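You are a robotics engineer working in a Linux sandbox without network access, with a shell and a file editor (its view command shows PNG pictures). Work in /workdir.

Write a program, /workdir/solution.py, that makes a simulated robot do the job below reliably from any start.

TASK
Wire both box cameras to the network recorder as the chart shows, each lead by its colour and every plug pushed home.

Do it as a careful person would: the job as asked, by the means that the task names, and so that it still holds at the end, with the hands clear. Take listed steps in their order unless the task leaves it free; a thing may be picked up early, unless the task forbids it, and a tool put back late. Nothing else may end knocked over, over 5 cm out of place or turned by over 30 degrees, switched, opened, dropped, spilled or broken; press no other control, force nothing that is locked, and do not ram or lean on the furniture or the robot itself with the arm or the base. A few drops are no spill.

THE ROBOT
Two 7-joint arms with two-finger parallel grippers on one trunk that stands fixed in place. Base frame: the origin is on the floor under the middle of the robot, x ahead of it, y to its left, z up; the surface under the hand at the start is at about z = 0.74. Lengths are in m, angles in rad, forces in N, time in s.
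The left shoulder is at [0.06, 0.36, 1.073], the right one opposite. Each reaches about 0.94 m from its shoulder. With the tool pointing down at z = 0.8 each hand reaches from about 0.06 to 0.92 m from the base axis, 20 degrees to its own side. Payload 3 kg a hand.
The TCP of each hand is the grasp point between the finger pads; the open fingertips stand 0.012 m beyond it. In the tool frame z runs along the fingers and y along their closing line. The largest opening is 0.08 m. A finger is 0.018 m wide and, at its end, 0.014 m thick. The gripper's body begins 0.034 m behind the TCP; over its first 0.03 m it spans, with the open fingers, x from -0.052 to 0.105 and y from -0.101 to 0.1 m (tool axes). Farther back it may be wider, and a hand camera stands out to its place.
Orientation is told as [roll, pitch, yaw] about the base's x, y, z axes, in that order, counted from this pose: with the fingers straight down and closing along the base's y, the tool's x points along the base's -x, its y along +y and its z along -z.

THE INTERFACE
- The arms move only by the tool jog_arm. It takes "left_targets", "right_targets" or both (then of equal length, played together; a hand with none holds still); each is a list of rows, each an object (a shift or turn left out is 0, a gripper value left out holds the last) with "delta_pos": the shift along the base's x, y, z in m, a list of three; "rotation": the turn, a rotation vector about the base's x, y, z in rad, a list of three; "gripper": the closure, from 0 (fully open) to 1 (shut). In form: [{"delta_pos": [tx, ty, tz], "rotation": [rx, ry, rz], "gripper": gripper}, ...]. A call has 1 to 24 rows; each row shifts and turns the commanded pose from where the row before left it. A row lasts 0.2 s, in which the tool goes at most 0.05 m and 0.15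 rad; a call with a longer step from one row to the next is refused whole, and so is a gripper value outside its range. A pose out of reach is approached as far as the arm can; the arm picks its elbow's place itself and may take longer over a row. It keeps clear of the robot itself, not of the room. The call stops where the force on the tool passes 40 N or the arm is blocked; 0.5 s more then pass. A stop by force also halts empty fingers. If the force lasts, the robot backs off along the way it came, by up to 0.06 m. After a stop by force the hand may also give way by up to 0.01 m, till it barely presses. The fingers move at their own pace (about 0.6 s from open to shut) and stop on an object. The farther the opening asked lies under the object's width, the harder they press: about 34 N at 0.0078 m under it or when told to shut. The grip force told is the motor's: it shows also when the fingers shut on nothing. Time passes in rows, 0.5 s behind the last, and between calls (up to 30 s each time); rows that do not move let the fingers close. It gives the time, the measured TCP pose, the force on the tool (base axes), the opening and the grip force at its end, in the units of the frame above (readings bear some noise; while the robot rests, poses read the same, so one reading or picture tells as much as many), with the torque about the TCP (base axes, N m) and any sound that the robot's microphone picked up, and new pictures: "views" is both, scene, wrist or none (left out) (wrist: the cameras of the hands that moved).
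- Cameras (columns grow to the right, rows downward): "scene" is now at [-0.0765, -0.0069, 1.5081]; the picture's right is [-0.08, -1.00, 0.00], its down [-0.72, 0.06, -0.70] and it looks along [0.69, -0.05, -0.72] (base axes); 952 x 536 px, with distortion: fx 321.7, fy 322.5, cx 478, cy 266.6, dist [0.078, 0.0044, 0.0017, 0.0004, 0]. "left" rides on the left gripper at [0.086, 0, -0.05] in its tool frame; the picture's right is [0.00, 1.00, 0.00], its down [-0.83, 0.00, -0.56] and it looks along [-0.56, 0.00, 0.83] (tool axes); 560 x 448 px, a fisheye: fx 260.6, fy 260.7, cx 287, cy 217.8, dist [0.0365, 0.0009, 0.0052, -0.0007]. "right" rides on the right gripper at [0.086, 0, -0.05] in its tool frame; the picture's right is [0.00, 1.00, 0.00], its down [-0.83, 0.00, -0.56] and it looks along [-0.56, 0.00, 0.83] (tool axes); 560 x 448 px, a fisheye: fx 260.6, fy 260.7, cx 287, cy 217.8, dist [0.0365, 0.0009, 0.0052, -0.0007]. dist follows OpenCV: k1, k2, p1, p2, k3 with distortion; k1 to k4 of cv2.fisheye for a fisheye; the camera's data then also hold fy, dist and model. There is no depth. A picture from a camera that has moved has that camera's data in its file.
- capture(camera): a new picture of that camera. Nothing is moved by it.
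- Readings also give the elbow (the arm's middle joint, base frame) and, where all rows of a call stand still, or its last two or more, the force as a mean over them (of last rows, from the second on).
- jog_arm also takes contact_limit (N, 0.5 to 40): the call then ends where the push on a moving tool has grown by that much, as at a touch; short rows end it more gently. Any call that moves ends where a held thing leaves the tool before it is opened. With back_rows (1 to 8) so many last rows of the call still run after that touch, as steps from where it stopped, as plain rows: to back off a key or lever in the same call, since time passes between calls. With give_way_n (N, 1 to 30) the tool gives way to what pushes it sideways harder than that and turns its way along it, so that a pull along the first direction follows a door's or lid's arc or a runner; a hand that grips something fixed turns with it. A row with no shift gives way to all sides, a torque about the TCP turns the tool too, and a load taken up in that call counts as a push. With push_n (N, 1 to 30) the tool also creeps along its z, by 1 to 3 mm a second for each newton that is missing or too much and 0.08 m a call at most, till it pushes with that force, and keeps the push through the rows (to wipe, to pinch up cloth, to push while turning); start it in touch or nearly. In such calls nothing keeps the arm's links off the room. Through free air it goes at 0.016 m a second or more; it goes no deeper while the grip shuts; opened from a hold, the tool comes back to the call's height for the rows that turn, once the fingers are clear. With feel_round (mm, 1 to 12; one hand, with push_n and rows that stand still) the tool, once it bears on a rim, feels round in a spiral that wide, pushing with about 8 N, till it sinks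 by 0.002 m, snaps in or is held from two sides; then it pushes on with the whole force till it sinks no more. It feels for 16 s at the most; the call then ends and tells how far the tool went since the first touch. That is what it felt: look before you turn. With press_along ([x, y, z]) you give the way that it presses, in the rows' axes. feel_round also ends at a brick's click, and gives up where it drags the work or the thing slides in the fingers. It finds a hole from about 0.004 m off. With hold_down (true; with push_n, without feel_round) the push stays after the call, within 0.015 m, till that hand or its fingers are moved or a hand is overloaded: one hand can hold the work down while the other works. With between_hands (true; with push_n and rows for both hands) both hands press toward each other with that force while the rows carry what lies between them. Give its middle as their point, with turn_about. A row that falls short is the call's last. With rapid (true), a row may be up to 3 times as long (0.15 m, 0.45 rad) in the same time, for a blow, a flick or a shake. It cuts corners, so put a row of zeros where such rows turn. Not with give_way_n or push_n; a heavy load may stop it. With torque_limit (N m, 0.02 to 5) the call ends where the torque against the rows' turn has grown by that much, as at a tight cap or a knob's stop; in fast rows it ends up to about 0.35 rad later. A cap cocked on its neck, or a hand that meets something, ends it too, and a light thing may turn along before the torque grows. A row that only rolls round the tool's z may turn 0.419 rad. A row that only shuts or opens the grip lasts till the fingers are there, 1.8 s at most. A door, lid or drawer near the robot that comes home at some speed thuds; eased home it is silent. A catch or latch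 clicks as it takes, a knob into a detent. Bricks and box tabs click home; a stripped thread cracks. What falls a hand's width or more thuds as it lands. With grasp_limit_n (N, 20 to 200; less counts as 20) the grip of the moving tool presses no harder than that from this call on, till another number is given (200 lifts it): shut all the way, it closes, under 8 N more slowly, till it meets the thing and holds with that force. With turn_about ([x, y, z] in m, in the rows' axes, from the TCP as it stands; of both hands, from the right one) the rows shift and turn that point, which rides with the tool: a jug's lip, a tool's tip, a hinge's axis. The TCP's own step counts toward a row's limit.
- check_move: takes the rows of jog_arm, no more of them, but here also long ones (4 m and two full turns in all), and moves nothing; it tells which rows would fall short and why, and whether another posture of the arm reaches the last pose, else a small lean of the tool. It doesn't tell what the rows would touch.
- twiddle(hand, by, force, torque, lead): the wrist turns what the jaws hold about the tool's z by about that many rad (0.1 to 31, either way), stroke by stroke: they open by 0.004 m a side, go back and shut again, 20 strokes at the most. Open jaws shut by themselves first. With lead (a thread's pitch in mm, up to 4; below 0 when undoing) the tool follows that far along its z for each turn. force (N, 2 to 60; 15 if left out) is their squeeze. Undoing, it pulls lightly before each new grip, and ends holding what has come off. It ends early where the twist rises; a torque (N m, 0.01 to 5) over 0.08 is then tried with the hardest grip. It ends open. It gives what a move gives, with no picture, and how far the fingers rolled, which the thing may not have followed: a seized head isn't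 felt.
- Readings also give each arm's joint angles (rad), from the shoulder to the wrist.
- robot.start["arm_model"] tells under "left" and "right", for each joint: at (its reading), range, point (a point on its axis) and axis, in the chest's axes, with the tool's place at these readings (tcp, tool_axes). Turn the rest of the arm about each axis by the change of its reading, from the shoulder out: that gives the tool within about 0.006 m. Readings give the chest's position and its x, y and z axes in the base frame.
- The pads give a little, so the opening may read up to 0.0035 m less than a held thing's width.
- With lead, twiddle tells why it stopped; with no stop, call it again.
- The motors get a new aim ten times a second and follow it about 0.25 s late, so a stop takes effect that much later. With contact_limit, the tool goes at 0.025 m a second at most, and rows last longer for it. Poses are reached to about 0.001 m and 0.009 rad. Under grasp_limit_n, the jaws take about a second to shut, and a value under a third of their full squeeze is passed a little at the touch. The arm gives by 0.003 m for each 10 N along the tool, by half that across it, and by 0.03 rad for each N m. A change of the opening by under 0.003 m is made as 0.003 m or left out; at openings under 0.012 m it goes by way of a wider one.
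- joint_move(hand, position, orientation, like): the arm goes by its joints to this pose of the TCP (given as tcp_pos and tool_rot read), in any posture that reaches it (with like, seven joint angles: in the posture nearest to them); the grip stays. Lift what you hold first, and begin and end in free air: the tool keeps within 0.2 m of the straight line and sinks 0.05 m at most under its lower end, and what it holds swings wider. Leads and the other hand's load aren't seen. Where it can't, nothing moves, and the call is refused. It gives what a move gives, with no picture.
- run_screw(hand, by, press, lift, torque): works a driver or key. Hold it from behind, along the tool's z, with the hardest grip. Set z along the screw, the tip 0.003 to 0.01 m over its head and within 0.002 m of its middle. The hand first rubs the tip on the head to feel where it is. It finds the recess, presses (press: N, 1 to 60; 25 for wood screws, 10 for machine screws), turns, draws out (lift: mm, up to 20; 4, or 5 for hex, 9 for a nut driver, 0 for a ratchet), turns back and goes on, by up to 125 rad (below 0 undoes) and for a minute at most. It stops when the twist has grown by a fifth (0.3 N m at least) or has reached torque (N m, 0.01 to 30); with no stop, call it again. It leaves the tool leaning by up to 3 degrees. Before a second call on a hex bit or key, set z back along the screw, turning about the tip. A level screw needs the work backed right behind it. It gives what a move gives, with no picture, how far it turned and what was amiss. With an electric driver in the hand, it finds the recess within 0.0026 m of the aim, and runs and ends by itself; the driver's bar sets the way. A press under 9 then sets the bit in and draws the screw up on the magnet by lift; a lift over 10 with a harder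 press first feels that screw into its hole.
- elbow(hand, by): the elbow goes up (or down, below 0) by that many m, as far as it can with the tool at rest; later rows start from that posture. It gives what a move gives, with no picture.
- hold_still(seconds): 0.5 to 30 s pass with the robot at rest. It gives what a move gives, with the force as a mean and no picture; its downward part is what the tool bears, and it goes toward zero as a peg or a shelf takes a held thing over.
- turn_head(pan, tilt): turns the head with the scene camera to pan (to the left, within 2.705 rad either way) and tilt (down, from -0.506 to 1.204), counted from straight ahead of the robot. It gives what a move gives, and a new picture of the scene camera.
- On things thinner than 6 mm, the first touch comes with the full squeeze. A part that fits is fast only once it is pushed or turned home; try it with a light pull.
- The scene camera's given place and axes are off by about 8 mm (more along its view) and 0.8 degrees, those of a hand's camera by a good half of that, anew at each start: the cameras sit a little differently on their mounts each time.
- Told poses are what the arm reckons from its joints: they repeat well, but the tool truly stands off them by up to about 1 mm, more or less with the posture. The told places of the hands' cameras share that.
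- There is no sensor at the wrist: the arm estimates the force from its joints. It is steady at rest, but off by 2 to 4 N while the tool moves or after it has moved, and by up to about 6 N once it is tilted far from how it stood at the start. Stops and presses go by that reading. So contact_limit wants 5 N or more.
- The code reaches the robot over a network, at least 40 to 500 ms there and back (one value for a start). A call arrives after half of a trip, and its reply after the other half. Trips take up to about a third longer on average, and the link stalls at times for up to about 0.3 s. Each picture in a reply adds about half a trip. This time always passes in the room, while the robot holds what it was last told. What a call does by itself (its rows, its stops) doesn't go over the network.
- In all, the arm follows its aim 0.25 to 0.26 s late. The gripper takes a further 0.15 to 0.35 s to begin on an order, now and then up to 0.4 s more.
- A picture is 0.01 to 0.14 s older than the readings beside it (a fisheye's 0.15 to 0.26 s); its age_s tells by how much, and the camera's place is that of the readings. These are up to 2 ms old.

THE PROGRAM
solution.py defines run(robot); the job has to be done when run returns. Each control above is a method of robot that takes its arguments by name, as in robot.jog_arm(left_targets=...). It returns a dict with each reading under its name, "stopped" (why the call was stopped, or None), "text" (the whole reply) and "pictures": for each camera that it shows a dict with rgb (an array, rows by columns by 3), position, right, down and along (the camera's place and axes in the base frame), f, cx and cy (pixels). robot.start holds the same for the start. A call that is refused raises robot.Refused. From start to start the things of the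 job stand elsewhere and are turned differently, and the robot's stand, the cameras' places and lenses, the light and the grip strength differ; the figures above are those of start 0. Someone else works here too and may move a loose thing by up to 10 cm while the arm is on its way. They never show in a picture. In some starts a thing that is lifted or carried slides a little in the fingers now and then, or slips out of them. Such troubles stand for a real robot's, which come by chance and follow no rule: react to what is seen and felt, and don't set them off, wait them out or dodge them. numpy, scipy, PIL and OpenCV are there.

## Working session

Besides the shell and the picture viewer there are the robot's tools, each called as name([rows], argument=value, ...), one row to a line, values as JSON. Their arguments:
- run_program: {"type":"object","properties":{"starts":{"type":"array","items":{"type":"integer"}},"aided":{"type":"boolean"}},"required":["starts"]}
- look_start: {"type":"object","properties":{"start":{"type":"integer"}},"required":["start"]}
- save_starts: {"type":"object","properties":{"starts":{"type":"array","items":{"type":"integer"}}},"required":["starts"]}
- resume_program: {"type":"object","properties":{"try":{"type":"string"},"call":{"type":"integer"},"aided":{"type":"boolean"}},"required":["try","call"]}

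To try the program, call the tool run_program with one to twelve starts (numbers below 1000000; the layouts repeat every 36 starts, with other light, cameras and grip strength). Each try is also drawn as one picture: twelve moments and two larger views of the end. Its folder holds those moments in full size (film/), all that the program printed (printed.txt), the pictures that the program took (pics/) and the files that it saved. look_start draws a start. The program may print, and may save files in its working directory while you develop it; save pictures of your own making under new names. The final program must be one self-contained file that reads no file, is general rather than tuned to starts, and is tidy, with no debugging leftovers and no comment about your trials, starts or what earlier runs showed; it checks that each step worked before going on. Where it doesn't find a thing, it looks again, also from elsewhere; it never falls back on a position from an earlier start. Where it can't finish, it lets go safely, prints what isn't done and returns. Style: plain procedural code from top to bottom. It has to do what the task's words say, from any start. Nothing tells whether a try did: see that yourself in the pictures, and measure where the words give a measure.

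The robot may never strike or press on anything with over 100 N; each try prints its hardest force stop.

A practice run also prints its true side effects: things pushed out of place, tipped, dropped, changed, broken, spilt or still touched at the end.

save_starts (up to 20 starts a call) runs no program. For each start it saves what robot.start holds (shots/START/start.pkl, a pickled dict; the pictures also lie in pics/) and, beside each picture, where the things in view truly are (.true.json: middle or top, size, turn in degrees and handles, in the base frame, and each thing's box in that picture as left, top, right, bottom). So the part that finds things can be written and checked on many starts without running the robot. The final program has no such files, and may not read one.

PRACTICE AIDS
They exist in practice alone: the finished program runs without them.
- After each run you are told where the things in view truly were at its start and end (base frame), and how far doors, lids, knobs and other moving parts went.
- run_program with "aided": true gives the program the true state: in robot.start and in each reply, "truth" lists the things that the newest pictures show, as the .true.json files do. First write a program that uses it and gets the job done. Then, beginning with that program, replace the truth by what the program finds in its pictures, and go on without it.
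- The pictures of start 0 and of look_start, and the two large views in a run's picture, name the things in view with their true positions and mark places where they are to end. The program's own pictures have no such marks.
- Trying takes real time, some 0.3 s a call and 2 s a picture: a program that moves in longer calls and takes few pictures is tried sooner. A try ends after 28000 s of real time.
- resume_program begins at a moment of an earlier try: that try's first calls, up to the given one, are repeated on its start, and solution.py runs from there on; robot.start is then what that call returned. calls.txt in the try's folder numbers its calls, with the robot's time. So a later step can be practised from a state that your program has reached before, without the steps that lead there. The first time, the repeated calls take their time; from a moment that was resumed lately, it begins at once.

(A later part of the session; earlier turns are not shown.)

run_program(starts=[756032,757492,758976,760458,761917,763415,764856,766335,767841,769286,770777,772256])

```text
start 756032: the program ran to its end; ended at 293 s after 168 calls; force stops 0; side effects: none; picture: runs/038_start756032/film.png
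truly, at the start (base frame, m): blue network lead middle [0.535, 0.251, 0.742]; blue network plug middle [0.697, 0.351, 0.746], turned -107.0 degrees; blue network plug middle [0.615, 0.078, 0.746], turned -107.0 degrees; red power lead middle [0.605, 0.246, 0.743]; red power plug middle [0.705, 0.295, 0.746], turned -108.0 degrees; red power plug middle [0.658, 0.148, 0.746], turned -108.0 degrees; yellow network lead middle [0.549, -0.217, 0.742]; yellow network plug middle [0.678, -0.357, 0.746], turned -89.0 degrees; yellow network plug middle [0.675, -0.073, 0.746], turned -89.0 degrees; green power lead middle [0.627, -0.191, 0.743]; green power plug middle [0.685, -0.287, 0.746], turned -105.0 degrees; green power plug middle [0.725, -0.137, 0.746], turned -105.0 degrees
truly, at the end (base frame, m): blue network lead middle [0.652, 0.16, 0.754]; blue network plug middle [0.767, 0.332, 0.78], turned -90.0 degrees; blue network plug middle [0.766, -0.014, 0.78], turned -90.0 degrees; red power lead middle [0.685, 0.213, 0.769]; red power plug middle [0.765, 0.29, 0.78], turned -90.0 degrees; red power plug middle [0.765, 0.136, 0.78], turned -90.0 degrees; yellow network lead middle [0.664, -0.112, 0.755]; yellow network plug middle [0.766, -0.31, 0.78], turned -90.0 degrees; yellow network plug middle [0.766, 0.086, 0.78], turned -90.0 degrees; green power lead middle [0.685, -0.191, 0.77]; green power plug middle [0.765, -0.268, 0.78], turned -90.0 degrees; green power plug middle [0.765, -0.114, 0.78], turned -89.0 degrees; sensor block middle [0.588, -0.469, 0.75], turned -98.0 degrees; sensor cradle middle [0.678, -0.469, 0.749], turned -80.0 degrees; camera board middle [0.778, -0.474, 0.756], turned -90.0 degrees; dome base middle [0.64, -0.598, 0.756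], turned -65.0 degrees
Both cameras are wired.

start 757492: the program ran to its end; ended at 390 s after 176 calls; force stops 0; side effects: none; picture: runs/038_start757492/film.png
truly, at the start (base frame, m): blue network lead middle [0.571, 0.164, 0.742]; blue network plug middle [0.646, 0.34, 0.746], turned -71.0 degrees; blue network plug middle [0.737, 0.07, 0.746], turned -71.0 degrees; red power lead middle [0.57, 0.074, 0.746]; red power plug middle [0.63, 0.169, 0.746], turned -76.0 degrees; red power plug middle [0.665, 0.019, 0.746], turned -74.0 degrees; yellow network lead middle [0.463, -0.019, 0.743]; yellow network plug middle [0.542, -0.186, 0.746], turned -105.0 degrees; yellow network plug middle [0.633, 0.081, 0.747], turned -103.0 degrees; green power lead middle [0.627, -0.1, 0.743]; green power plug middle [0.666, -0.205, 0.746], turned -116.0 degrees; green power plug middle [0.733, -0.065, 0.746], turned -116.0 degrees; sensor block middle [0.588, -0.469, 0.75], turned -98.0 degrees; sensor cradle middle [0.678, -0.469, 0.749], turned -80.0 degrees; camera board middle [0.778, -0.474, 0.756], turned -90.0 degrees
truly, at the end (base frame, m): blue network lead middle [0.651, 0.161, 0.754]; blue network plug middle [0.766, 0.332, 0.78], turned -90.0 degrees; blue network plug middle [0.766, -0.013, 0.78], turned -90.0 degrees; red power lead middle [0.685, 0.213, 0.767]; red power plug middle [0.765, 0.29, 0.78], turned -90.0 degrees; red power plug middle [0.765, 0.136, 0.78], turned -90.0 degrees; yellow network lead middle [0.665, -0.113, 0.754]; yellow network plug middle [0.767, -0.31, 0.78], turned -90.0 degrees; yellow network plug middle [0.766, 0.086, 0.78], turned -90.0 degrees; green power lead middle [0.685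, -0.191, 0.769]; green power plug middle [0.765, -0.268, 0.78], turned -90.0 degrees; green power plug middle [0.765, -0.114, 0.78], turned -90.0 degrees; sensor block middle [0.588, -0.469, 0.75], turned -98.0 degrees; sensor cradle middle [0.678, -0.469, 0.749], turned -80.0 degrees; camera board middle [0.778, -0.474, 0.756], turned -90.0 degrees; dome base middle [0.64, -0.598, 0.756], turned -65.0 degrees
Both cameras are wired.

start 758976: the program ran to its end; ended at 356 s after 181 calls; force stops 0; side effects: none; picture: runs/038_start758976/film.png
truly, at the start (base frame, m): blue network lead middle [0.519, 0.244, 0.742]; blue network plug middle [0.688, 0.333, 0.746], turned -110.0 degrees; blue network plug middle [0.588, 0.067, 0.746], turned -111.0 degrees; red power lead middle [0.602, 0.164, 0.743]; red power plug middle [0.672, 0.252, 0.746], turned -83.0 degrees; red power plug middle [0.692, 0.098, 0.746], turned -83.0 degrees; yellow network lead middle [0.483, -0.141, 0.743]; yellow network plug middle [0.58, -0.302, 0.746], turned -105.0 degrees; yellow network plug middle [0.655, -0.027, 0.746], turned -105.0 degrees; green power lead middle [0.531, -0.102, 0.743]; green power plug middle [0.641, -0.121, 0.746], turned -56.0 degrees; green power plug middle [0.554, 0.008, 0.746], turned -56.0 degrees; sensor block middle [0.588, -0.469, 0.75], turned -98.0 degrees; sensor cradle middle [0.678, -0.469, 0.749], turned -80.0 degrees; camera board middle [0.778, -0.474, 0.756], turned -90.0 degrees; dome base middle [0.64, -0.598, 0.756], turned -65.0 degrees
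truly, at the end (base frame, m): blue network lead middle [0.651, 0.161, 0.754]; blue network plug middle [0.766, 0.332, 0.78], turned -90.0 degrees; blue network plug middle [0.767, -0.013, 0.78], turned -90.0 degrees; red power lead middle [0.685, 0.213, 0.768]; red power plug middle [0.765, 0.29, 0.78], turned -90.0 degrees; red power plug middle [0.765, 0.136, 0.78], turned -90.0 degrees; yellow network lead middle [0.658, -0.117, 0.755]; yellow network plug middle [0.767, -0.31, 0.78], turned -90.0 degrees; yellow network plug middle [0.766, 0.086, 0.78], turned -90.0 degrees; green power lead middle [0.685, -0.191, 0.769]; green power plug middle [0.765, -0.268, 0.78], turned -90.0 degrees; green power plug middle [0.764, -0.114, 0.78], turned -90.0 degrees; sensor block middle [0.588, -0.469, 0.75], turned -98.0 degrees; sensor cradle middle [0.678, -0.469, 0.749], turned -80.0 degrees; camera board middle [0.778, -0.474, 0.756], turned -90.0 degrees; dome base middle [0.64, -0.598, 0.756], turned -65.0 degrees
Both cameras are wired.

start 760458: the program ran to its end; ended at 311 s after 169 calls; force stops 0; side effects: none; picture: runs/038_start760458/film.png
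truly, at the start (base frame, m): blue network lead middle [0.516, 0.166, 0.742]; blue network plug middle [0.611, 0.331, 0.746], turned -78.0 degrees; blue network plug middle [0.67, 0.053, 0.746], turned -78.0 degrees; red power lead middle [0.566, 0.183, 0.743]; red power plug middle [0.613, 0.284, 0.746], turned -69.0 degrees; red power plug middle [0.67, 0.14, 0.746], turned -69.0 degrees; yellow network lead middle [0.551, -0.213, 0.742]; yellow network plug middle [0.674, -0.359, 0.746], turned -91.0 degrees; yellow network plug middle [0.681, -0.074, 0.746], turned -92.0 degrees; green power lead middle [0.63, -0.036, 0.744]; green power plug middle [0.682, -0.135, 0.746], turned -108.0 degrees; green power plug middle [0.731, 0.012, 0.746], turned -108.0 degrees; sensor block middle [0.588, -0.469, 0.75], turned -98.0 degrees; sensor cradle middle [0.678, -0.469, 0.749], turned -80.0 degrees; camera board middle [0.778, -0.474, 0.756], turned -90.0 degrees
truly, at the end (base frame, m): blue network lead middle [0.651, 0.161, 0.754]; blue network plug middle [0.766, 0.332, 0.78], turned -90.0 degrees; blue network plug middle [0.767, -0.014, 0.78], turned -90.0 degrees; red power lead middle [0.685, 0.212, 0.77]; red power plug middle [0.765, 0.29, 0.78], turned -90.0 degrees; red power plug middle [0.765, 0.136, 0.78], turned -89.0 degrees; yellow network lead middle [0.665, -0.113, 0.755]; yellow network plug middle [0.766, -0.31, 0.78], turned -90.0 degrees; yellow network plug middle [0.766, 0.086, 0.78], turned -90.0 degrees; green power lead middle [0.685, -0.191, 0.769]; green power plug middle [0.765, -0.268, 0.78], turned -90.0 degrees; green power plug middle [0.765, -0.114, 0.78], turned -90.0 degrees; sensor block middle [0.588, -0.469, 0.75],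 turned -98.0 degrees; sensor cradle middle [0.678, -0.469, 0.749], turned -80.0 degrees; camera board middle [0.778, -0.474, 0.756], turned -90.0 degrees; dome base middle [0.64, -0.598, 0.756], turned -65.0 degrees
Both cameras are wired.

start 761917: the program ran to its end; ended at 319 s after 166 calls; force stops 0; side effects: none; picture: runs/038_start761917/film.png
truly, at the start (base frame, m): blue network lead middle [0.596, 0.188, 0.742]; blue network plug middle [0.724, 0.33, 0.746], turned -90.0 degrees; blue network plug middle [0.724, 0.045, 0.746], turned -90.0 degrees; red power lead middle [0.591, 0.167, 0.743]; red power plug middle [0.683, 0.23, 0.746], turned -101.0 degrees; red power plug middle [0.656, 0.077, 0.746], turned -99.0 degrees; yellow network lead middle [0.52, -0.223, 0.742]; yellow network plug middle [0.681, -0.325, 0.746], turned -74.0 degrees; yellow network plug middle [0.602, -0.051, 0.746], turned -74.0 degrees; green power lead middle [0.608, -0.144, 0.743]; green power plug middle [0.695, -0.215, 0.746], turned -85.0 degrees; green power plug middle [0.682, -0.06, 0.746], turned -85.0 degrees; sensor block middle [0.588, -0.469, 0.75], turned -98.0 degrees
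truly, at the end (base frame, m): blue network lead middle [0.652, 0.16, 0.754]; blue network plug middle [0.766, 0.332, 0.78], turned -90.0 degrees; blue network plug middle [0.766, -0.014, 0.78], turned -90.0 degrees; red power lead middle [0.685, 0.213, 0.768]; red power plug middle [0.765, 0.29, 0.78], turned -90.0 degrees; red power plug middle [0.765, 0.136, 0.78], turned -90.0 degrees; yellow network lead middle [0.665, -0.113, 0.755]; yellow network plug middle [0.766, -0.31, 0.78], turned -90.0 degrees; yellow network plug middle [0.766, 0.086, 0.78], turned -90.0 degrees; green power lead middle [0.685, -0.191, 0.769]; green power plug middle [0.765, -0.268, 0.78], turned -89.0 degrees; green power plug middle [0.765, -0.114, 0.78], turned -90.0 degrees; sensor block middle [0.588, -0.469, 0.75], turned -98.0 degrees; sensor cradle middle [0.678, -0.469, 0.749], turned -80.0 degrees; camera board middle [0.778, -0.474, 0.756], turned -90.0 degrees; dome base middle [0.64, -0.598, 0.756], turned -65.0 degrees
Both cameras are wired.

start 763415: the program ran to its end; ended at 397 s after 215 calls; force stops 0; side effects: none; picture: runs/038_start763415/film.png
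truly, at the start (base frame, m): blue network lead middle [0.535, 0.204, 0.742]; blue network plug middle [0.642, 0.362, 0.746], turned -82.0 degrees; blue network plug middle [0.68, 0.08, 0.746], turned -82.0 degrees; red power lead middle [0.673, 0.134, 0.743]; red power plug middle [0.769, 0.191, 0.746], turned -103.0 degrees; red power plug middle [0.734, 0.04, 0.746], turned -103.0 degrees; yellow network lead middle [0.547, -0.218, 0.742]; yellow network plug middle [0.718, -0.302, 0.746], turned -68.0 degrees; yellow network plug middle [0.61, -0.038, 0.746], turned -68.0 degrees; green power lead middle [0.674, -0.107, 0.743]; green power plug middle [0.768, -0.167, 0.746], turned -78.0 degrees; green power plug middle [0.737, -0.015, 0.746], turned -78.0 degrees; sensor block middle [0.588, -0.469, 0.75], turned -98.0 degrees; sensor cradle middle [0.678, -0.469, 0.749], turned -80.0 degrees; camera board middle [0.778, -0.474, 0.756], turned -90.0 degrees
truly, at the end (base frame, m): blue network lead middle [0.651, 0.161, 0.754]; blue network plug middle [0.766, 0.332, 0.78], turned -90.0 degrees; blue network plug middle [0.767, -0.013, 0.78], turned -90.0 degrees; red power lead middle [0.685, 0.213, 0.767]; red power plug middle [0.765, 0.29, 0.78], turned -90.0 degrees; red power plug middle [0.765, 0.136, 0.78], turned -90.0 degrees; yellow network lead middle [0.665, -0.112, 0.755]; yellow network plug middle [0.767, -0.309, 0.78], turned -90.0 degrees; yellow network plug middle [0.767, 0.086, 0.78], turned -90.0 degrees; green power lead middle [0.685, -0.191, 0.769]; green power plug middle [0.765, -0.268, 0.78], turned -90.0 degrees; green power plug middle [0.765, -0.114, 0.78], turned -90.0 degrees; sensor block middle [0.588, -0.469, 0.75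], turned -98.0 degrees; sensor cradle middle [0.678, -0.469, 0.749], turned -80.0 degrees; camera board middle [0.778, -0.474, 0.756], turned -90.0 degrees; dome base middle [0.64, -0.598, 0.756], turned -65.0 degrees
Both cameras are wired.

start 764856: the program ran to its end; ended at 343 s after 195 calls; force stops 0; side effects: none; picture: runs/038_start764856/film.png
truly, at the start (base frame, m): blue network lead middle [0.552, 0.155, 0.742]; blue network plug middle [0.627, 0.33, 0.746], turned -71.0 degrees; blue network plug middle [0.718, 0.06, 0.746], turned -71.0 degrees; red power lead middle [0.624, 0.21, 0.743]; red power plug middle [0.702, 0.291, 0.746], turned -88.0 degrees; red power plug middle [0.709, 0.136, 0.746], turned -87.0 degrees; yellow network lead middle [0.588, -0.212, 0.742]; yellow network plug middle [0.751, -0.31, 0.746], turned -72.0 degrees; yellow network plug middle [0.667, -0.037, 0.746], turned -74.0 degrees; green power lead middle [0.525, -0.047, 0.744]; green power plug middle [0.585, -0.14, 0.747], turned -103.0 degrees; green power plug middle [0.623, 0.007, 0.746], turned -104.0 degrees; sensor block middle [0.588, -0.469, 0.75], turned -98.0 degrees
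truly, at the end (base frame, m): blue network lead middle [0.651, 0.161, 0.754]; blue network plug middle [0.766, 0.332, 0.78], turned -90.0 degrees; blue network plug middle [0.766, -0.013, 0.78], turned -90.0 degrees; red power lead middle [0.684, 0.213, 0.771]; red power plug middle [0.764, 0.29, 0.78], turned -90.0 degrees; red power plug middle [0.765, 0.136, 0.78], turned -90.0 degrees; yellow network lead middle [0.665, -0.112, 0.755]; yellow network plug middle [0.767, -0.31, 0.78], turned -90.0 degrees; yellow network plug middle [0.766, 0.086, 0.78], turned -90.0 degrees; green power lead middle [0.685, -0.19, 0.77]; green power plug middle [0.765, -0.268, 0.78], turned -90.0 degrees; green power plug middle [0.764, -0.114, 0.781], turned -91.0 degrees; sensor block middle [0.588, -0.469, 0.75], turned -98.0 degrees; sensor cradle middle [0.678, -0.469, 0.749], turned -80.0 degrees; camera board middle [0.778, -0.474, 0.756], turned -90.0 degrees; dome base middle [0.64, -0.598, 0.756], turned -65.0 degrees
Both cameras are wired.

start 766335: the program ran to its end; ended at 397 s after 185 calls; force stops 0; side effects: none; picture: runs/038_start766335/film.png
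truly, at the start (base frame, m): blue network lead middle [0.529, 0.28, 0.743]; blue network plug middle [0.61, 0.455, 0.746], turned -72.0 degrees; blue network plug middle [0.691, 0.181, 0.746], turned -74.0 degrees; red power lead middle [0.598, 0.199, 0.743]; red power plug middle [0.667, 0.287, 0.746], turned -82.0 degrees; red power plug middle [0.689, 0.134, 0.746], turned -82.0 degrees; yellow network lead middle [0.544, -0.046, 0.742]; yellow network plug middle [0.624, -0.219, 0.746], turned -107.0 degrees; yellow network plug middle [0.707, 0.054, 0.746], turned -107.0 degrees; green power lead middle [0.63, -0.068, 0.743]; green power plug middle [0.686, -0.165, 0.746], turned -106.0 degrees; green power plug middle [0.729, -0.016, 0.746], turned -106.0 degrees; sensor block middle [0.588, -0.369, 0.75], turned -98.0 degrees; sensor cradle middle [0.678, -0.369, 0.749], turned -80.0 degrees
truly, at the end (base frame, m): blue network lead middle [0.651, 0.261, 0.754]; blue network plug middle [0.766, 0.432, 0.78], turned -90.0 degrees; blue network plug middle [0.766, 0.086, 0.78], turned -90.0 degrees; red power lead middle [0.685, 0.313, 0.77]; red power plug middle [0.765, 0.39, 0.78], turned -90.0 degrees; red power plug middle [0.765, 0.236, 0.78], turned -90.0 degrees; yellow network lead middle [0.665, -0.013, 0.754]; yellow network plug middle [0.766, -0.21, 0.78], turned -90.0 degrees; yellow network plug middle [0.767, 0.186, 0.78], turned -90.0 degrees; green power lead middle [0.685, -0.092, 0.77]; green power plug middle [0.765, -0.168, 0.78], turned -90.0 degrees; green power plug middle [0.765, -0.014, 0.78], turned -89.0 degrees; sensor block middle [0.588, -0.369, 0.75], turned -98.0 degrees; sensor cradle middle [0.678, -0.369, 0.749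], turned -80.0 degrees; dome base middle [0.64, -0.498, 0.756], turned -65.0 degrees; camera board middle [0.778, -0.374, 0.756], turned -90.0 degrees
Both cameras are wired.

start 767841: the program ran to its end; ended at 337 s after 177 calls; force stops 0; side effects: none; picture: runs/038_start767841/film.png
truly, at the start (base frame, m): blue network lead middle [0.594, 0.206, 0.742]; blue network plug middle [0.723, 0.346, 0.746], turned -91.0 degrees; blue network plug middle [0.718, 0.061, 0.746], turned -91.0 degrees; red power lead middle [0.687, 0.224, 0.743]; red power plug middle [0.798, 0.234, 0.746], turned -129.0 degrees; red power plug middle [0.701, 0.113, 0.746], turned -129.0 degrees; yellow network lead middle [0.559, -0.204, 0.742]; yellow network plug middle [0.687, -0.346, 0.746], turned -90.0 degrees; yellow network plug middle [0.685, -0.061, 0.746], turned -90.0 degrees; green power lead middle [0.566, -0.179, 0.743]; green power plug middle [0.671, -0.218, 0.746], turned -66.0 degrees; green power plug middle [0.609, -0.076, 0.746], turned -66.0 degrees; sensor block middle [0.588, -0.469, 0.75], turned -98.0 degrees; sensor cradle middle [0.678, -0.469, 0.749], turned -80.0 degrees; camera board middle [0.778, -0.474, 0.756], turned -90.0 degrees; dome base middle [0.64, -0.598, 0.756], turned -65.0 degrees
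truly, at the end (base frame, m): blue network lead middle [0.652, 0.161, 0.754]; blue network plug middle [0.766, 0.332, 0.78], turned -90.0 degrees; blue network plug middle [0.766, -0.013, 0.78], turned -90.0 degrees; red power lead middle [0.684, 0.213, 0.77]; red power plug middle [0.764, 0.29, 0.78], turned -90.0 degrees; red power plug middle [0.765, 0.136, 0.78], turned -90.0 degrees; yellow network lead middle [0.665, -0.112, 0.755]; yellow network plug middle [0.767, -0.31, 0.78], turned -90.0 degrees; yellow network plug middle [0.767, 0.086, 0.78], turned -90.0 degrees; green power lead middle [0.685, -0.191, 0.768]; green power plug middle [0.765, -0.268, 0.78], turned -90.0 degrees; green power plug middle [0.765, -0.114, 0.78], turned -90.0 degrees; sensor block middle [0.588, -0.469, 0.75], turned -98.0 degrees; sensor cradle middle [0.678, -0.469, 0.749], turned -80.0 degrees; camera board middle [0.778, -0.474, 0.756], turned -90.0 degrees; dome base middle [0.64, -0.598, 0.756], turned -65.0 degrees
Both cameras are wired.

start 769286: the program ran to its end; ended at 447 s after 226 calls; force stops 0; side effects: none; picture: runs/038_start769286/film.png
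truly, at the start (base frame, m): blue network lead middle [0.577, 0.189, 0.743]; blue network plug middle [0.693, 0.339, 0.746], turned -85.0 degrees; blue network plug middle [0.718, 0.056, 0.746], turned -89.0 degrees; red power lead middle [0.571, 0.116, 0.743]; red power plug middle [0.66, 0.185, 0.746], turned -95.0 degrees; red power plug middle [0.644, 0.033, 0.746], turned -96.0 degrees; yellow network lead middle [0.578, -0.129, 0.742]; yellow network plug middle [0.661, -0.301, 0.746], turned -106.0 degrees; yellow network plug middle [0.739, -0.027, 0.746], turned -106.0 degrees; green power lead middle [0.583, -0.175, 0.743]; green power plug middle [0.679, -0.232, 0.746], turned -77.0 degrees; green power plug middle [0.644, -0.081, 0.746], turned -77.0 degrees; sensor block middle [0.588, -0.469, 0.75], turned -98.0 degrees; sensor cradle middle [0.678, -0.469, 0.749], turned -80.0 degrees; camera board middle [0.778, -0.474, 0.756], turned -90.0 degrees; dome base middle [0.64, -0.598, 0.756], turned -65.0 degrees
truly, at the end (base frame, m): blue network lead middle [0.651, 0.161, 0.754]; blue network plug middle [0.766, 0.332, 0.78], turned -90.0 degrees; blue network plug middle [0.766, -0.013, 0.78], turned -90.0 degrees; red power lead middle [0.684, 0.213, 0.771]; red power plug middle [0.765, 0.29, 0.78], turned -90.0 degrees; red power plug middle [0.764, 0.136, 0.781], turned -90.0 degrees; yellow network lead middle [0.665, -0.113, 0.754]; yellow network plug middle [0.767, -0.31, 0.78], turned -90.0 degrees; yellow network plug middle [0.766, 0.086, 0.78], turned -90.0 degrees; green power lead middle [0.685, -0.191, 0.77]; green power plug middle [0.765, -0.268, 0.78], turned -90.0 degrees; green power plug middle [0.765, -0.114, 0.78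], turned -90.0 degrees; sensor block middle [0.588, -0.469, 0.75], turned -98.0 degrees; sensor cradle middle [0.678, -0.469, 0.749], turned -80.0 degrees; camera board middle [0.778, -0.474, 0.756], turned -90.0 degrees; dome base middle [0.64, -0.598, 0.756], turned -65.0 degrees
Both cameras are wired.

start 770777: the program ran to its end; ended at 413 s after 216 calls; force stops 0; side effects: none; picture: runs/038_start770777/film.png
truly, at the start (base frame, m): blue network lead middle [0.574, 0.226, 0.742]; blue network plug middle [0.699, 0.37, 0.746], turned -89.0 degrees; blue network plug middle [0.703, 0.085, 0.746], turned -89.0 degrees; red power lead middle [0.648, 0.086, 0.744]; red power plug middle [0.731, 0.162, 0.746], turned -91.0 degrees; red power plug middle [0.728, 0.007, 0.746], turned -91.0 degrees; yellow network lead middle [0.613, -0.192, 0.742]; yellow network plug middle [0.749, -0.326, 0.746], turned -86.0 degrees; yellow network plug middle [0.731, -0.042, 0.746], turned -86.0 degrees; green power lead middle [0.613, -0.154, 0.743]; green power plug middle [0.681, -0.243, 0.746], turned -99.0 degrees; green power plug middle [0.705, -0.09, 0.746], turned -99.0 degrees; sensor block middle [0.588, -0.469, 0.75], turned -98.0 degrees; sensor cradle middle [0.678, -0.469, 0.749], turned -80.0 degrees
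truly, at the end (base frame, m): blue network lead middle [0.651, 0.161, 0.754]; blue network plug middle [0.766, 0.332, 0.78], turned -90.0 degrees; blue network plug middle [0.767, -0.013, 0.78], turned -90.0 degrees; red power lead middle [0.684, 0.214, 0.77]; red power plug middle [0.765, 0.29, 0.78], turned -90.0 degrees; red power plug middle [0.764, 0.136, 0.781], turned -90.0 degrees; yellow network lead middle [0.665, -0.112, 0.755]; yellow network plug middle [0.767, -0.309, 0.78], turned -90.0 degrees; yellow network plug middle [0.766, 0.086, 0.78], turned -90.0 degrees; green power lead middle [0.685, -0.191, 0.768]; green power plug middle [0.765, -0.268, 0.78], turned -90.0 degrees; green power plug middle [0.765, -0.114, 0.78], turned -90.0 degrees; sensor block middle [0.588, -0.469, 0.75], turned -98.0 degrees; sensor cradle middle [0.678, -0.469, 0.749], turned -80.0 degrees; camera board middle [0.778, -0.474, 0.756], turned -90.0 degrees; dome base middle [0.64, -0.598, 0.756], turned -65.0 degrees
Both cameras are wired.

start 772256: the program ran to its end; ended at 346 s after 185 calls; force stops 0; side effects: none; picture: runs/038_start772256/film.png
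truly, at the start (base frame, m): blue network lead middle [0.578, 0.223, 0.742]; blue network plug middle [0.726, 0.344, 0.746], turned -99.0 degrees; blue network plug middle [0.681, 0.063, 0.746], turned -99.0 degrees; red power lead middle [0.521, 0.069, 0.744]; red power plug middle [0.584, 0.161, 0.747], turned -78.0 degrees; red power plug middle [0.616, 0.007, 0.746], turned -80.0 degrees; yellow network lead middle [0.561, -0.137, 0.742]; yellow network plug middle [0.644, -0.308, 0.746], turned -106.0 degrees; yellow network plug middle [0.724, -0.035, 0.746], turned -105.0 degrees; green power lead middle [0.61, -0.158, 0.743]; green power plug middle [0.662, -0.257, 0.746], turned -109.0 degrees; green power plug middle [0.712, -0.11, 0.746], turned -109.0 degrees; sensor block middle [0.588, -0.469, 0.75], turned -98.0 degrees; sensor cradle middle [0.678, -0.469, 0.749], turned -80.0 degrees; camera board middle [0.778, -0.474, 0.756], turned -90.0 degrees
truly, at the end (base frame, m): blue network lead middle [0.651, 0.161, 0.753]; blue network plug middle [0.766, 0.332, 0.779], turned -90.0 degrees; blue network plug middle [0.766, -0.013, 0.78], turned -90.0 degrees; red power lead middle [0.685, 0.213, 0.768]; red power plug middle [0.765, 0.29, 0.78], turned -90.0 degrees; red power plug middle [0.765, 0.136, 0.78], turned -90.0 degrees; yellow network lead middle [0.665, -0.112, 0.755]; yellow network plug middle [0.767, -0.31, 0.78], turned -90.0 degrees; yellow network plug middle [0.766, 0.086, 0.78], turned -90.0 degrees; green power lead middle [0.685, -0.191, 0.768]; green power plug middle [0.765, -0.268, 0.78], turned -90.0 degrees; green power plug middle [0.765, -0.114, 0.78], turned -89.0 degrees; sensor block middle [0.588, -0.469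, 0.75], turned -98.0 degrees; sensor cradle middle [0.678, -0.469, 0.749], turned -80.0 degrees; camera board middle [0.778, -0.474, 0.756], turned -90.0 degrees; dome base middle [0.64, -0.598, 0.756], turned -65.0 degrees
Both cameras are wired.
```

run_program(starts=[773746,775219,776693,778147,779628,781107,782577,784069,785528,787006,788500,789966])

```text
start 773746: the program ran to its end; ended at 493 s after 252 calls; force stops 0; side effects: none; picture: runs/039_start773746/film.png
truly, at the start (base frame, m): blue network lead middle [0.557, 0.125, 0.743]; blue network plug middle [0.724, 0.22, 0.746], turned -108.0 degrees; blue network plug middle [0.63, -0.053, 0.747], turned -108.0 degrees; red power lead middle [0.619, -0.034, 0.743]; red power plug middle [0.651, 0.073, 0.746], turned -61.0 degrees; red power plug middle [0.727, -0.062, 0.746], turned -60.0 degrees; yellow network lead middle [0.545, -0.339, 0.743]; yellow network plug middle [0.705, -0.428, 0.746], turned -69.0 degrees; yellow network plug middle [0.627, -0.16, 0.747], turned -69.0 degrees; green power lead middle [0.576, -0.162, 0.743]; green power plug middle [0.629, -0.26, 0.746], turned -107.0 degrees; green power plug middle [0.676, -0.112, 0.746], turned -107.0 degrees
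truly, at the end (base frame, m): blue network lead middle [0.652, 0.057, 0.754]; blue network plug middle [0.767, 0.232, 0.78], turned -90.0 degrees; blue network plug middle [0.767, -0.114, 0.78], turned -90.0 degrees; red power lead middle [0.685, 0.113, 0.769]; red power plug middle [0.765, 0.19, 0.78], turned -90.0 degrees; red power plug middle [0.765, 0.036, 0.78], turned -90.0 degrees; yellow network lead middle [0.665, -0.212, 0.756]; yellow network plug middle [0.766, -0.41, 0.78], turned -90.0 degrees; yellow network plug middle [0.766, -0.014, 0.78], turned -90.0 degrees; green power lead middle [0.685, -0.291, 0.77]; green power plug middle [0.765, -0.368, 0.78], turned -90.0 degrees; green power plug middle [0.765, -0.214, 0.78], turned -90.0 degrees; sensor block middle [0.588, -0.569, 0.75], turned -98.0 degrees; sensor cradle middle [0.678, -0.569, 0.749], turned -80.0 degrees
Both cameras are wired.

start 775219: the program ran to its end; ended at 346 s after 184 calls; force stops 0; side effects: none; picture: runs/039_start775219/film.png
truly, at the start (base frame, m): blue network lead middle [0.54, 0.191, 0.742]; blue network plug middle [0.655, 0.343, 0.746], turned -86.0 degrees; blue network plug middle [0.677, 0.059, 0.746], turned -86.0 degrees; red power lead middle [0.55, 0.197, 0.743]; red power plug middle [0.63, 0.276, 0.746], turned -89.0 degrees; red power plug middle [0.632, 0.12, 0.746], turned -89.0 degrees; yellow network lead middle [0.554, -0.171, 0.742]; yellow network plug middle [0.672, -0.321, 0.746], turned -94.0 degrees; yellow network plug middle [0.689, -0.037, 0.746], turned -94.0 degrees; green power lead middle [0.594, -0.117, 0.743]; green power plug middle [0.704, -0.14, 0.746], turned -58.0 degrees; green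 power plug middle [0.622, -0.008, 0.747], turned -58.0 degrees; sensor block middle [0.588, -0.469, 0.75], turned -98.0 degrees; sensor cradle middle [0.678, -0.469, 0.749], turned -80.0 degrees; camera board middle [0.778, -0.474, 0.756], turned -90.0 degrees
truly, at the end (base frame, m): blue network lead middle [0.651, 0.161, 0.753]; blue network plug middle [0.766, 0.332, 0.78], turned -90.0 degrees; blue network plug middle [0.767, -0.014, 0.78], turned -90.0 degrees; red power lead middle [0.684, 0.213, 0.772]; red power plug middle [0.764, 0.29, 0.781], turned -90.0 degrees; red power plug middle [0.764, 0.136, 0.781], turned -90.0 degrees; yellow network lead middle [0.665, -0.112, 0.755]; yellow network plug middle [0.767, -0.31, 0.78], turned -90.0 degrees; yellow network plug middle [0.766, 0.086, 0.78], turned -90.0 degrees; green power lead middle [0.685, -0.191, 0.77]; green power plug middle [0.765, -0.268, 0.78], turned -90.0 degrees; green power plug middle [0.765, -0.114, 0.78], turned -90.0 degrees; sensor block middle [0.588, -0.469, 0.75], turned -98.0 degrees; sensor cradle middle [0.678, -0.469, 0.749], turned -80.0 degrees; camera board middle [0.778, -0.474, 0.756], turned -90.0 degrees; dome base middle [0.64, -0.598, 0.756], turned -65.0 degrees
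Both cameras are wired.

start 776693: the program ran to its end; ended at 341 s after 169 calls; force stops 0; side effects: none; picture: runs/039_start776693/film.png
truly, at the start (base frame, m): blue network lead middle [0.505, 0.116, 0.742]; blue network plug middle [0.599, 0.282, 0.746], turned -78.0 degrees; blue network plug middle [0.659, 0.004, 0.746], turned -78.0 degrees; red power lead middle [0.6, 0.14, 0.743]; red power plug middle [0.653, 0.238, 0.746], turned -72.0 degrees; red power plug middle [0.7, 0.091, 0.746], turned -72.0 degrees; yellow network lead middle [0.517, -0.259, 0.743]; yellow network plug middle [0.663, -0.381, 0.746], turned -81.0 degrees; yellow network plug middle [0.622, -0.099, 0.746], turned -82.0 degrees; green power lead middle [0.512, -0.141, 0.743]; green power plug middle [0.595, -0.215, 0.746], turned -86.0 degrees; green power plug middle [0.589, -0.056, 0.746], turned -85.0 degrees; sensor block middle [0.588, -0.519, 0.75], turned -98.0 degrees; sensor cradle middle [0.678, -0.519, 0.749], turned -80.0 degrees; camera board middle [0.778, -0.524, 0.756], turned -90.0 degrees
truly, at the end (base frame, m): blue network lead middle [0.652, 0.111, 0.754]; blue network plug middle [0.766, 0.282, 0.78], turned -90.0 degrees; blue network plug middle [0.767, -0.063, 0.78], turned -90.0 degrees; red power lead middle [0.685, 0.164, 0.769]; red power plug middle [0.765, 0.24, 0.78], turned -90.0 degrees; red power plug middle [0.765, 0.086, 0.78], turned -91.0 degrees; yellow network lead middle [0.665, -0.162, 0.755]; yellow network plug middle [0.767, -0.36, 0.78], turned -90.0 degrees; yellow network plug middle [0.766, 0.037, 0.78], turned -90.0 degrees; green power lead middle [0.686, -0.24, 0.764]; green power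 plug middle [0.765, -0.318, 0.78], turned -90.0 degrees; green power plug middle [0.765, -0.164, 0.78], turned -90.0 degrees; sensor block middle [0.588, -0.519, 0.75], turned -98.0 degrees; sensor cradle middle [0.678, -0.519, 0.749], turned -80.0 degrees; camera board middle [0.778, -0.524, 0.756], turned -90.0 degrees
Both cameras are wired.

start 778147: the program ran to its end; ended at 332 s after 175 calls; force stops 0; side effects: none; picture: runs/039_start778147/film.png
truly, at the start (base frame, m): blue network lead middle [0.55, 0.232, 0.742]; blue network plug middle [0.713, 0.333, 0.746], turned -107.0 degrees; blue network plug middle [0.631, 0.06, 0.746], turned -107.0 degrees; red power lead middle [0.629, 0.129, 0.743]; red power plug middle [0.701, 0.201, 0.746], turned -83.0 degrees; red power plug middle [0.719, 0.047, 0.746], turned -83.0 degrees; yellow network lead middle [0.539, -0.177, 0.742]; yellow network plug middle [0.642, -0.338, 0.746], turned -99.0 degrees; yellow network plug middle [0.687, -0.056, 0.746], turned -99.0 degrees; green power lead middle [0.655, -0.223, 0.743]; green power plug middle [0.741, -0.295, 0.746], turned -86.0 degrees; green power plug middle [0.73, -0.14, 0.746], turned -86.0 degrees; sensor block middle [0.588, -0.469, 0.75], turned -98.0 degrees; sensor cradle middle [0.678, -0.469, 0.749], turned -80.0 degrees; camera board middle [0.778, -0.474, 0.756], turned -90.0 degrees
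truly, at the end (base frame, m): blue network lead middle [0.652, 0.161, 0.754]; blue network plug middle [0.766, 0.332, 0.78], turned -90.0 degrees; blue network plug middle [0.766, -0.013, 0.78], turned -90.0 degrees; red power lead middle [0.686, 0.227, 0.769]; red power plug middle [0.765, 0.29, 0.78], turned -90.0 degrees; red power plug middle [0.765, 0.136, 0.78], turned -90.0 degrees; yellow network lead middle [0.665, -0.112, 0.755]; yellow network plug middle [0.767, -0.31, 0.78], turned -90.0 degrees; yellow network plug middle [0.767, 0.086, 0.78], turned -90.0 degrees; green power lead middle [0.685, -0.191, 0.77]; green power plug middle [0.765, -0.268, 0.78], turned -90.0 degrees; green power plug middle [0.765, -0.114, 0.78], turned -89.0 degrees; sensor block middle [0.588, -0.469, 0.75], turned -98.0 degrees; sensor cradle middle [0.678, -0.469, 0.749], turned -80.0 degrees; camera board middle [0.778, -0.474, 0.756], turned -90.0 degrees; dome base middle [0.64, -0.598, 0.756], turned -65.0 degrees
Both cameras are wired.

start 779628: the program ran to its end; ended at 387 s after 191 calls; force stops 0; side effects: none; picture: runs/039_start779628/film.png
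truly, at the start (base frame, m): blue network lead middle [0.511, 0.267, 0.742]; blue network plug middle [0.586, 0.43, 0.746], turned -70.0 degrees; blue network plug middle [0.682, 0.162, 0.746], turned -70.0 degrees; red power lead middle [0.585, 0.317, 0.743]; red power plug middle [0.686, 0.365, 0.746], turned -108.0 degrees; red power plug middle [0.637, 0.218, 0.746], turned -108.0 degrees; yellow network lead middle [0.521, -0.016, 0.743]; yellow network plug middle [0.605, -0.188, 0.746], turned -109.0 degrees; yellow network plug middle [0.7, 0.08, 0.746], turned -110.0 degrees; green power lead middle [0.536, 0.007, 0.743]; green power plug middle [0.644, -0.022, 0.746], turned -61.0 degrees; green power plug middle [0.57, 0.114, 0.746], turned -61.0 degrees; sensor cradle middle [0.678, -0.369, 0.749], turned -80.0 degrees; sensor block middle [0.588, -0.369, 0.75], turned -98.0 degrees; camera board middle [0.778, -0.374, 0.756], turned -90.0 degrees
truly, at the end (base frame, m): blue network lead middle [0.654, 0.271, 0.754]; blue network plug middle [0.766, 0.432, 0.78], turned -90.0 degrees; blue network plug middle [0.767, 0.086, 0.78], turned -90.0 degrees; red power lead middle [0.685, 0.313, 0.768]; red power plug middle [0.765, 0.39, 0.78], turned -90.0 degrees; red power plug middle [0.765, 0.236, 0.78], turned -90.0 degrees; yellow network lead middle [0.657, -0.015, 0.756]; yellow network plug middle [0.766, -0.21, 0.78], turned -90.0 degrees; yellow network plug middle [0.767, 0.186, 0.78], turned -90.0 degrees; green power lead middle [0.686, -0.091, 0.764]; green power plug middle [0.765, -0.168, 0.78], turned -90.0 degrees; green power plug middle [0.764, -0.014, 0.779], turned -90.0 degrees; sensor block middle [0.588, -0.369, 0.75],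 turned -98.0 degrees; sensor cradle middle [0.678, -0.369, 0.749], turned -80.0 degrees; dome base middle [0.64, -0.498, 0.756], turned -65.0 degrees; camera board middle [0.778, -0.374, 0.756], turned -90.0 degrees
Both cameras are wired.

start 781107: the program ran to its end; ended at 393 s after 180 calls; force stops 0; side effects: none; picture: runs/039_start781107/film.png
truly, at the start (base frame, m): blue network lead middle [0.515, 0.156, 0.742]; blue network plug middle [0.6, 0.327, 0.746], turned -75.0 degrees; blue network plug middle [0.675, 0.052, 0.746], turned -75.0 degrees; red power lead middle [0.606, 0.221, 0.743]; red power plug middle [0.704, 0.276, 0.746], turned -104.0 degrees; red power plug middle [0.665, 0.125, 0.746], turned -104.0 degrees; yellow network lead middle [0.527, -0.173, 0.742]; yellow network plug middle [0.658, -0.312, 0.746], turned -89.0 degrees; yellow network plug middle [0.651, -0.027, 0.746], turned -89.0 degrees; green power lead middle [0.604, -0.211, 0.743]; green power plug middle [0.713, -0.238, 0.746], turned -60.0 degrees; green power plug middle [0.635, -0.104, 0.746], turned -60.0 degrees; sensor block middle [0.588, -0.469, 0.75], turned -98.0 degrees; sensor cradle middle [0.678, -0.469, 0.749], turned -80.0 degrees
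truly, at the end (base frame, m): blue network lead middle [0.652, 0.161, 0.754]; blue network plug middle [0.767, 0.332, 0.78], turned -90.0 degrees; blue network plug middle [0.767, -0.014, 0.78], turned -90.0 degrees; red power lead middle [0.685, 0.213, 0.768]; red power plug middle [0.765, 0.29, 0.78], turned -90.0 degrees; red power plug middle [0.765, 0.136, 0.78], turned -90.0 degrees; yellow network lead middle [0.665, -0.113, 0.755]; yellow network plug middle [0.767, -0.31, 0.78], turned -90.0 degrees; yellow network plug middle [0.767, 0.086, 0.78], turned -90.0 degrees; green power lead middle [0.685, -0.191, 0.769]; green power plug middle [0.765, -0.268, 0.78], turned -90.0 degrees; green power plug middle [0.765, -0.114, 0.78], turned -90.0 degrees; sensor block middle [0.588, -0.469, 0.75], turned -98.0 degrees; sensor cradle middle [0.678, -0.469, 0.749], turned -80.0 degrees; camera board middle [0.778, -0.474, 0.756], turned -90.0 degrees; dome base middle [0.64, -0.598, 0.756], turned -65.0 degrees
Both cameras are wired.

start 782577: the program ran to its end; ended at 314 s after 179 calls; force stops 0; side effects: none; picture: runs/039_start782577/film.png
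truly, at the start (base frame, m): blue network lead middle [0.601, 0.189, 0.742]; blue network plug middle [0.725, 0.334, 0.746], turned -89.0 degrees; blue network plug middle [0.731, 0.05, 0.746], turned -89.0 degrees; red power lead middle [0.605, 0.174, 0.743]; red power plug middle [0.682, 0.255, 0.746], turned -87.0 degrees; red power plug middle [0.689, 0.101, 0.746], turned -87.0 degrees; yellow network lead middle [0.572, -0.153, 0.742]; yellow network plug middle [0.685, -0.308, 0.746], turned -100.0 degrees; yellow network plug middle [0.715, -0.024, 0.746], turned -93.0 degrees; green power lead middle [0.551, -0.176, 0.745]; green power plug middle [0.64, -0.236, 0.746], turned -79.0 degrees; green power plug middle [0.622, -0.09, 0.746], turned -82.0 degrees; sensor block middle [0.588, -0.469, 0.75], turned -98.0 degrees; sensor cradle middle [0.678, -0.469, 0.749], turned -80.0 degrees; camera board middle [0.778, -0.474, 0.756], turned -90.0 degrees
truly, at the end (base frame, m): blue network lead middle [0.652, 0.161, 0.754]; blue network plug middle [0.766, 0.332, 0.78], turned -90.0 degrees; blue network plug middle [0.766, -0.014, 0.78], turned -90.0 degrees; red power lead middle [0.685, 0.213, 0.768]; red power plug middle [0.765, 0.29, 0.78], turned -90.0 degrees; red power plug middle [0.765, 0.136, 0.78], turned -90.0 degrees; yellow network lead middle [0.665, -0.112, 0.755]; yellow network plug middle [0.766, -0.31, 0.78], turned -90.0 degrees; yellow network plug middle [0.766, 0.086, 0.78], turned -90.0 degrees; green power lead middle [0.685, -0.191, 0.767]; green power plug middle [0.765, -0.268, 0.779], turned -90.0 degrees; green power plug middle [0.765, -0.114, 0.78], turned -90.0 degrees; sensor block middle [0.588, -0.469, 0.75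], turned -98.0 degrees; sensor cradle middle [0.678, -0.469, 0.749], turned -80.0 degrees; camera board middle [0.778, -0.474, 0.756], turned -90.0 degrees; dome base middle [0.64, -0.598, 0.756], turned -65.0 degrees
Both cameras are wired.

start 784069: the program ran to its end; ended at 304 s after 164 calls; force stops 0; side effects: none; picture: runs/039_start784069/film.png
truly, at the start (base frame, m): blue network lead middle [0.578, 0.219, 0.742]; blue network plug middle [0.681, 0.38, 0.746], turned -81.0 degrees; blue network plug middle [0.726, 0.099, 0.746], turned -81.0 degrees; red power lead middle [0.586, 0.235, 0.743]; red power plug middle [0.654, 0.324, 0.746], turned -81.0 degrees; red power plug middle [0.678, 0.171, 0.746], turned -81.0 degrees; yellow network lead middle [0.572, -0.185, 0.742]; yellow network plug middle [0.734, -0.287, 0.746], turned -74.0 degrees; yellow network plug middle [0.656, -0.013, 0.746], turned -74.0 degrees; green power lead middle [0.632, -0.151, 0.743]; green power plug middle [0.726, -0.212, 0.746], turned -79.0 degrees; green power plug middle [0.697, -0.06, 0.746], turned -79.0 degrees; sensor block middle [0.588, -0.419, 0.75], turned -98.0 degrees; sensor cradle middle [0.678, -0.419, 0.749], turned -80.0 degrees; camera board middle [0.778, -0.424, 0.756], turned -90.0 degrees; dome base middle [0.64, -0.548, 0.756], turned -65.0 degrees
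truly, at the end (base frame, m): blue network lead middle [0.652, 0.211, 0.754]; blue network plug middle [0.766, 0.382, 0.78], turned -90.0 degrees; blue network plug middle [0.766, 0.036, 0.78], turned -90.0 degrees; red power lead middle [0.685, 0.263, 0.769]; red power plug middle [0.765, 0.34, 0.78], turned -90.0 degrees; red power plug middle [0.765, 0.186, 0.78], turned -90.0 degrees; yellow network lead middle [0.665, -0.062, 0.755]; yellow network plug middle [0.767, -0.26, 0.78], turned -90.0 degrees; yellow network plug middle [0.766, 0.136, 0.78], turned -90.0 degrees; green power lead middle [0.685, -0.141, 0.77]; green power plug middle [0.765, -0.218, 0.78], turned -90.0 degrees; green power plug middle [0.765, -0.064, 0.781], turned -90.0 degrees; sensor block middle [0.588, -0.419, 0.75], turned -98.0 degrees; sensor cradle middle [0.678, -0.419, 0.749], turned -80.0 degrees; camera board middle [0.778, -0.424, 0.756], turned -90.0 degrees; dome base middle [0.64, -0.548, 0.756], turned -65.0 degrees
Both cameras are wired.

start 785528: the program ran to its end; ended at 402 s after 211 calls; force stops 1, the hardest at 40 N; side effects: none; picture: runs/039_start785528/film.png
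truly, at the start (base frame, m): blue network lead middle [0.54, 0.214, 0.742]; blue network plug middle [0.692, 0.331, 0.746], turned -101.0 degrees; blue network plug middle [0.638, 0.051, 0.746], turned -101.0 degrees; red power lead middle [0.543, 0.16, 0.743]; red power plug middle [0.618, 0.243, 0.746], turned -86.0 degrees; red power plug middle [0.629, 0.088, 0.746], turned -86.0 degrees; yellow network lead middle [0.599, -0.204, 0.742]; yellow network plug middle [0.754, -0.316, 0.746], turned -78.0 degrees; yellow network plug middle [0.693, -0.038, 0.746], turned -78.0 degrees; green power lead middle [0.61, -0.21, 0.743]; green power plug middle [0.702, -0.273, 0.746], turned -80.0 degrees; green power plug middle [0.676, -0.12, 0.746], turned -80.0 degrees; sensor block middle [0.588, -0.469, 0.75], turned -98.0 degrees; sensor cradle middle [0.678, -0.469, 0.749], turned -80.0 degrees
truly, at the end (base frame, m): blue network lead middle [0.652, 0.161, 0.754]; blue network plug middle [0.767, 0.332, 0.78], turned -90.0 degrees; blue network plug middle [0.766, -0.014, 0.78], turned -90.0 degrees; red power lead middle [0.685, 0.212, 0.768]; red power plug middle [0.765, 0.29, 0.78], turned -90.0 degrees; red power plug middle [0.765, 0.136, 0.78], turned -90.0 degrees; yellow network lead middle [0.665, -0.112, 0.755]; yellow network plug middle [0.766, -0.31, 0.78], turned -90.0 degrees; yellow network plug middle [0.767, 0.086, 0.78], turned -90.0 degrees; green power lead middle [0.685, -0.191, 0.769]; green power plug middle [0.765, -0.268, 0.78], turned -90.0 degrees; green power plug middle [0.765, -0.114, 0.78], turned -90.0 degrees; sensor block middle [0.588, -0.469, 0.75], turned -98.0 degrees; sensor cradle middle [0.678, -0.469, 0.749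], turned -80.0 degrees; camera board middle [0.778, -0.474, 0.756], turned -90.0 degrees; dome base middle [0.64, -0.598, 0.756], turned -65.0 degrees
Both cameras are wired.

start 787006: the program ran to its end; ended at 333 s after 181 calls; force stops 0; side effects: none; picture: runs/039_start787006/film.png
truly, at the start (base frame, m): blue network lead middle [0.554, 0.127, 0.742]; blue network plug middle [0.688, 0.263, 0.746], turned -93.0 degrees; blue network plug middle [0.674, -0.022, 0.746], turned -93.0 degrees; red power lead middle [0.552, 0.114, 0.743]; red power plug middle [0.615, 0.207, 0.746], turned -78.0 degrees; red power plug middle [0.648, 0.055, 0.746], turned -78.0 degrees; yellow network lead middle [0.575, -0.228, 0.742]; yellow network plug middle [0.672, -0.393, 0.746], turned -101.0 degrees; yellow network plug middle [0.727, -0.113, 0.746], turned -101.0 degrees; green power lead middle [0.566, -0.099, 0.744]; green power plug middle [0.612, -0.193, 0.747], turned -108.0 degrees; green power plug middle [0.672, -0.067, 0.746], turned -115.0 degrees; wiring chart middle [0.989, -0.045, 0.873], turned -92.0 degrees
truly, at the end (base frame, m): blue network lead middle [0.652, 0.111, 0.754]; blue network plug middle [0.767, 0.282, 0.78], turned -90.0 degrees; blue network plug middle [0.766, -0.064, 0.78], turned -90.0 degrees; red power lead middle [0.685, 0.163, 0.769]; red power plug middle [0.765, 0.24, 0.78], turned -90.0 degrees; red power plug middle [0.765, 0.086, 0.78], turned -90.0 degrees; yellow network lead middle [0.665, -0.162, 0.755]; yellow network plug middle [0.767, -0.36, 0.78], turned -90.0 degrees; yellow network plug middle [0.767, 0.036, 0.78], turned -90.0 degrees; green power lead middle [0.685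, -0.24, 0.769]; green power plug middle [0.765, -0.318, 0.78], turned -90.0 degrees; green power plug middle [0.765, -0.164, 0.78], turned -90.0 degrees; sensor block middle [0.588, -0.519, 0.75], turned -98.0 degrees; sensor cradle middle [0.678, -0.519, 0.749], turned -80.0 degrees; camera board middle [0.778, -0.524, 0.756], turned -90.0 degrees
Both cameras are wired.

start 788500: the program ran to its end; ended at 325 s after 175 calls; force stops 0; side effects: none; picture: runs/039_start788500/film.png
truly, at the start (base frame, m): blue network lead middle [0.523, 0.137, 0.742]; blue network plug middle [0.565, 0.324, 0.746], turned -61.0 degrees; blue network plug middle [0.701, 0.074, 0.746], turned -61.0 degrees; red power lead middle [0.621, 0.109, 0.744]; red power plug middle [0.709, 0.18, 0.746], turned -96.0 degrees; red power plug middle [0.689, 0.01, 0.747], turned -107.0 degrees; yellow network lead middle [0.529, -0.233, 0.742]; yellow network plug middle [0.697, -0.324, 0.746], turned -70.0 degrees; yellow network plug middle [0.6, -0.056, 0.746], turned -70.0 degrees; green power lead middle [0.636, -0.12, 0.743]; green power plug middle [0.693, -0.216, 0.746], turned -106.0 degrees; green power plug middle [0.735, -0.067, 0.746], turned -106.0 degrees; sensor block middle [0.588, -0.469, 0.75], turned -98.0 degrees; sensor cradle middle [0.678, -0.469, 0.749], turned -80.0 degrees
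truly, at the end (base frame, m): blue network lead middle [0.651, 0.161, 0.754]; blue network plug middle [0.766, 0.332, 0.78], turned -90.0 degrees; blue network plug middle [0.767, -0.014, 0.78], turned -90.0 degrees; red power lead middle [0.685, 0.213, 0.769]; red power plug middle [0.765, 0.29, 0.78], turned -90.0 degrees; red power plug middle [0.765, 0.136, 0.78], turned -90.0 degrees; yellow network lead middle [0.665, -0.112, 0.755]; yellow network plug middle [0.767, -0.31, 0.78], turned -90.0 degrees; yellow network plug middle [0.766, 0.086, 0.78], turned -90.0 degrees; green power lead middle [0.685, -0.191, 0.769]; green power plug middle [0.765, -0.268, 0.78], turned -90.0 degrees; green power plug middle [0.765, -0.114, 0.78], turned -90.0 degrees; sensor block middle [0.588, -0.469, 0.75], turned -98.0 degrees; sensor cradle middle [0.678, -0.469, 0.749], turned -80.0 degrees; camera board middle [0.778, -0.474, 0.756], turned -90.0 degrees; dome base middle [0.64, -0.598, 0.756], turned -65.0 degrees
Both cameras are wired.

start 789966: the program ran to its end; ended at 366 s after 206 calls; force stops 0; side effects: none; picture: runs/039_start789966/film.png
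truly, at the start (base frame, m): blue network lead middle [0.558, 0.085, 0.742]; blue network plug middle [0.694, 0.219, 0.746], turned -94.0 degrees; blue network plug middle [0.675, -0.065, 0.746], turned -94.0 degrees; red power lead middle [0.632, 0.153, 0.743]; red power plug middle [0.744, 0.174, 0.746], turned -124.0 degrees; red power plug middle [0.657, 0.045, 0.746], turned -124.0 degrees; yellow network lead middle [0.555, -0.249, 0.742]; yellow network plug middle [0.656, -0.412, 0.746], turned -100.0 degrees; yellow network plug middle [0.706, -0.131, 0.746], turned -100.0 degrees; green power lead middle [0.562, -0.216, 0.743]; green power plug middle [0.596, -0.323, 0.746], turned -118.0 degrees; green power plug middle [0.669, -0.186, 0.746], turned -119.0 degrees; sensor block middle [0.588, -0.569, 0.75], turned -98.0 degrees
truly, at the end (base frame, m): blue network lead middle [0.652, 0.061, 0.754]; blue network plug middle [0.766, 0.232, 0.78], turned -90.0 degrees; blue network plug middle [0.767, -0.114, 0.78], turned -90.0 degrees; red power lead middle [0.685, 0.111, 0.768]; red power plug middle [0.765, 0.19, 0.78], turned -90.0 degrees; red power plug middle [0.765, 0.036, 0.78], turned -90.0 degrees; yellow network lead middle [0.665, -0.212, 0.755]; yellow network plug middle [0.767, -0.41, 0.78], turned -90.0 degrees; yellow network plug middle [0.767, -0.013, 0.78], turned -90.0 degrees; green power lead middle [0.685, -0.291, 0.77]; green power plug middle [0.765, -0.368, 0.78], turned -90.0 degrees; green power plug middle [0.765, -0.214, 0.78], turned -90.0 degrees; sensor block middle [0.588, -0.569, 0.75], turned -98.0 degrees; sensor cradle middle [0.678, -0.569, 0.749], turned -80.0 degrees
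Both cameras are wired.
```

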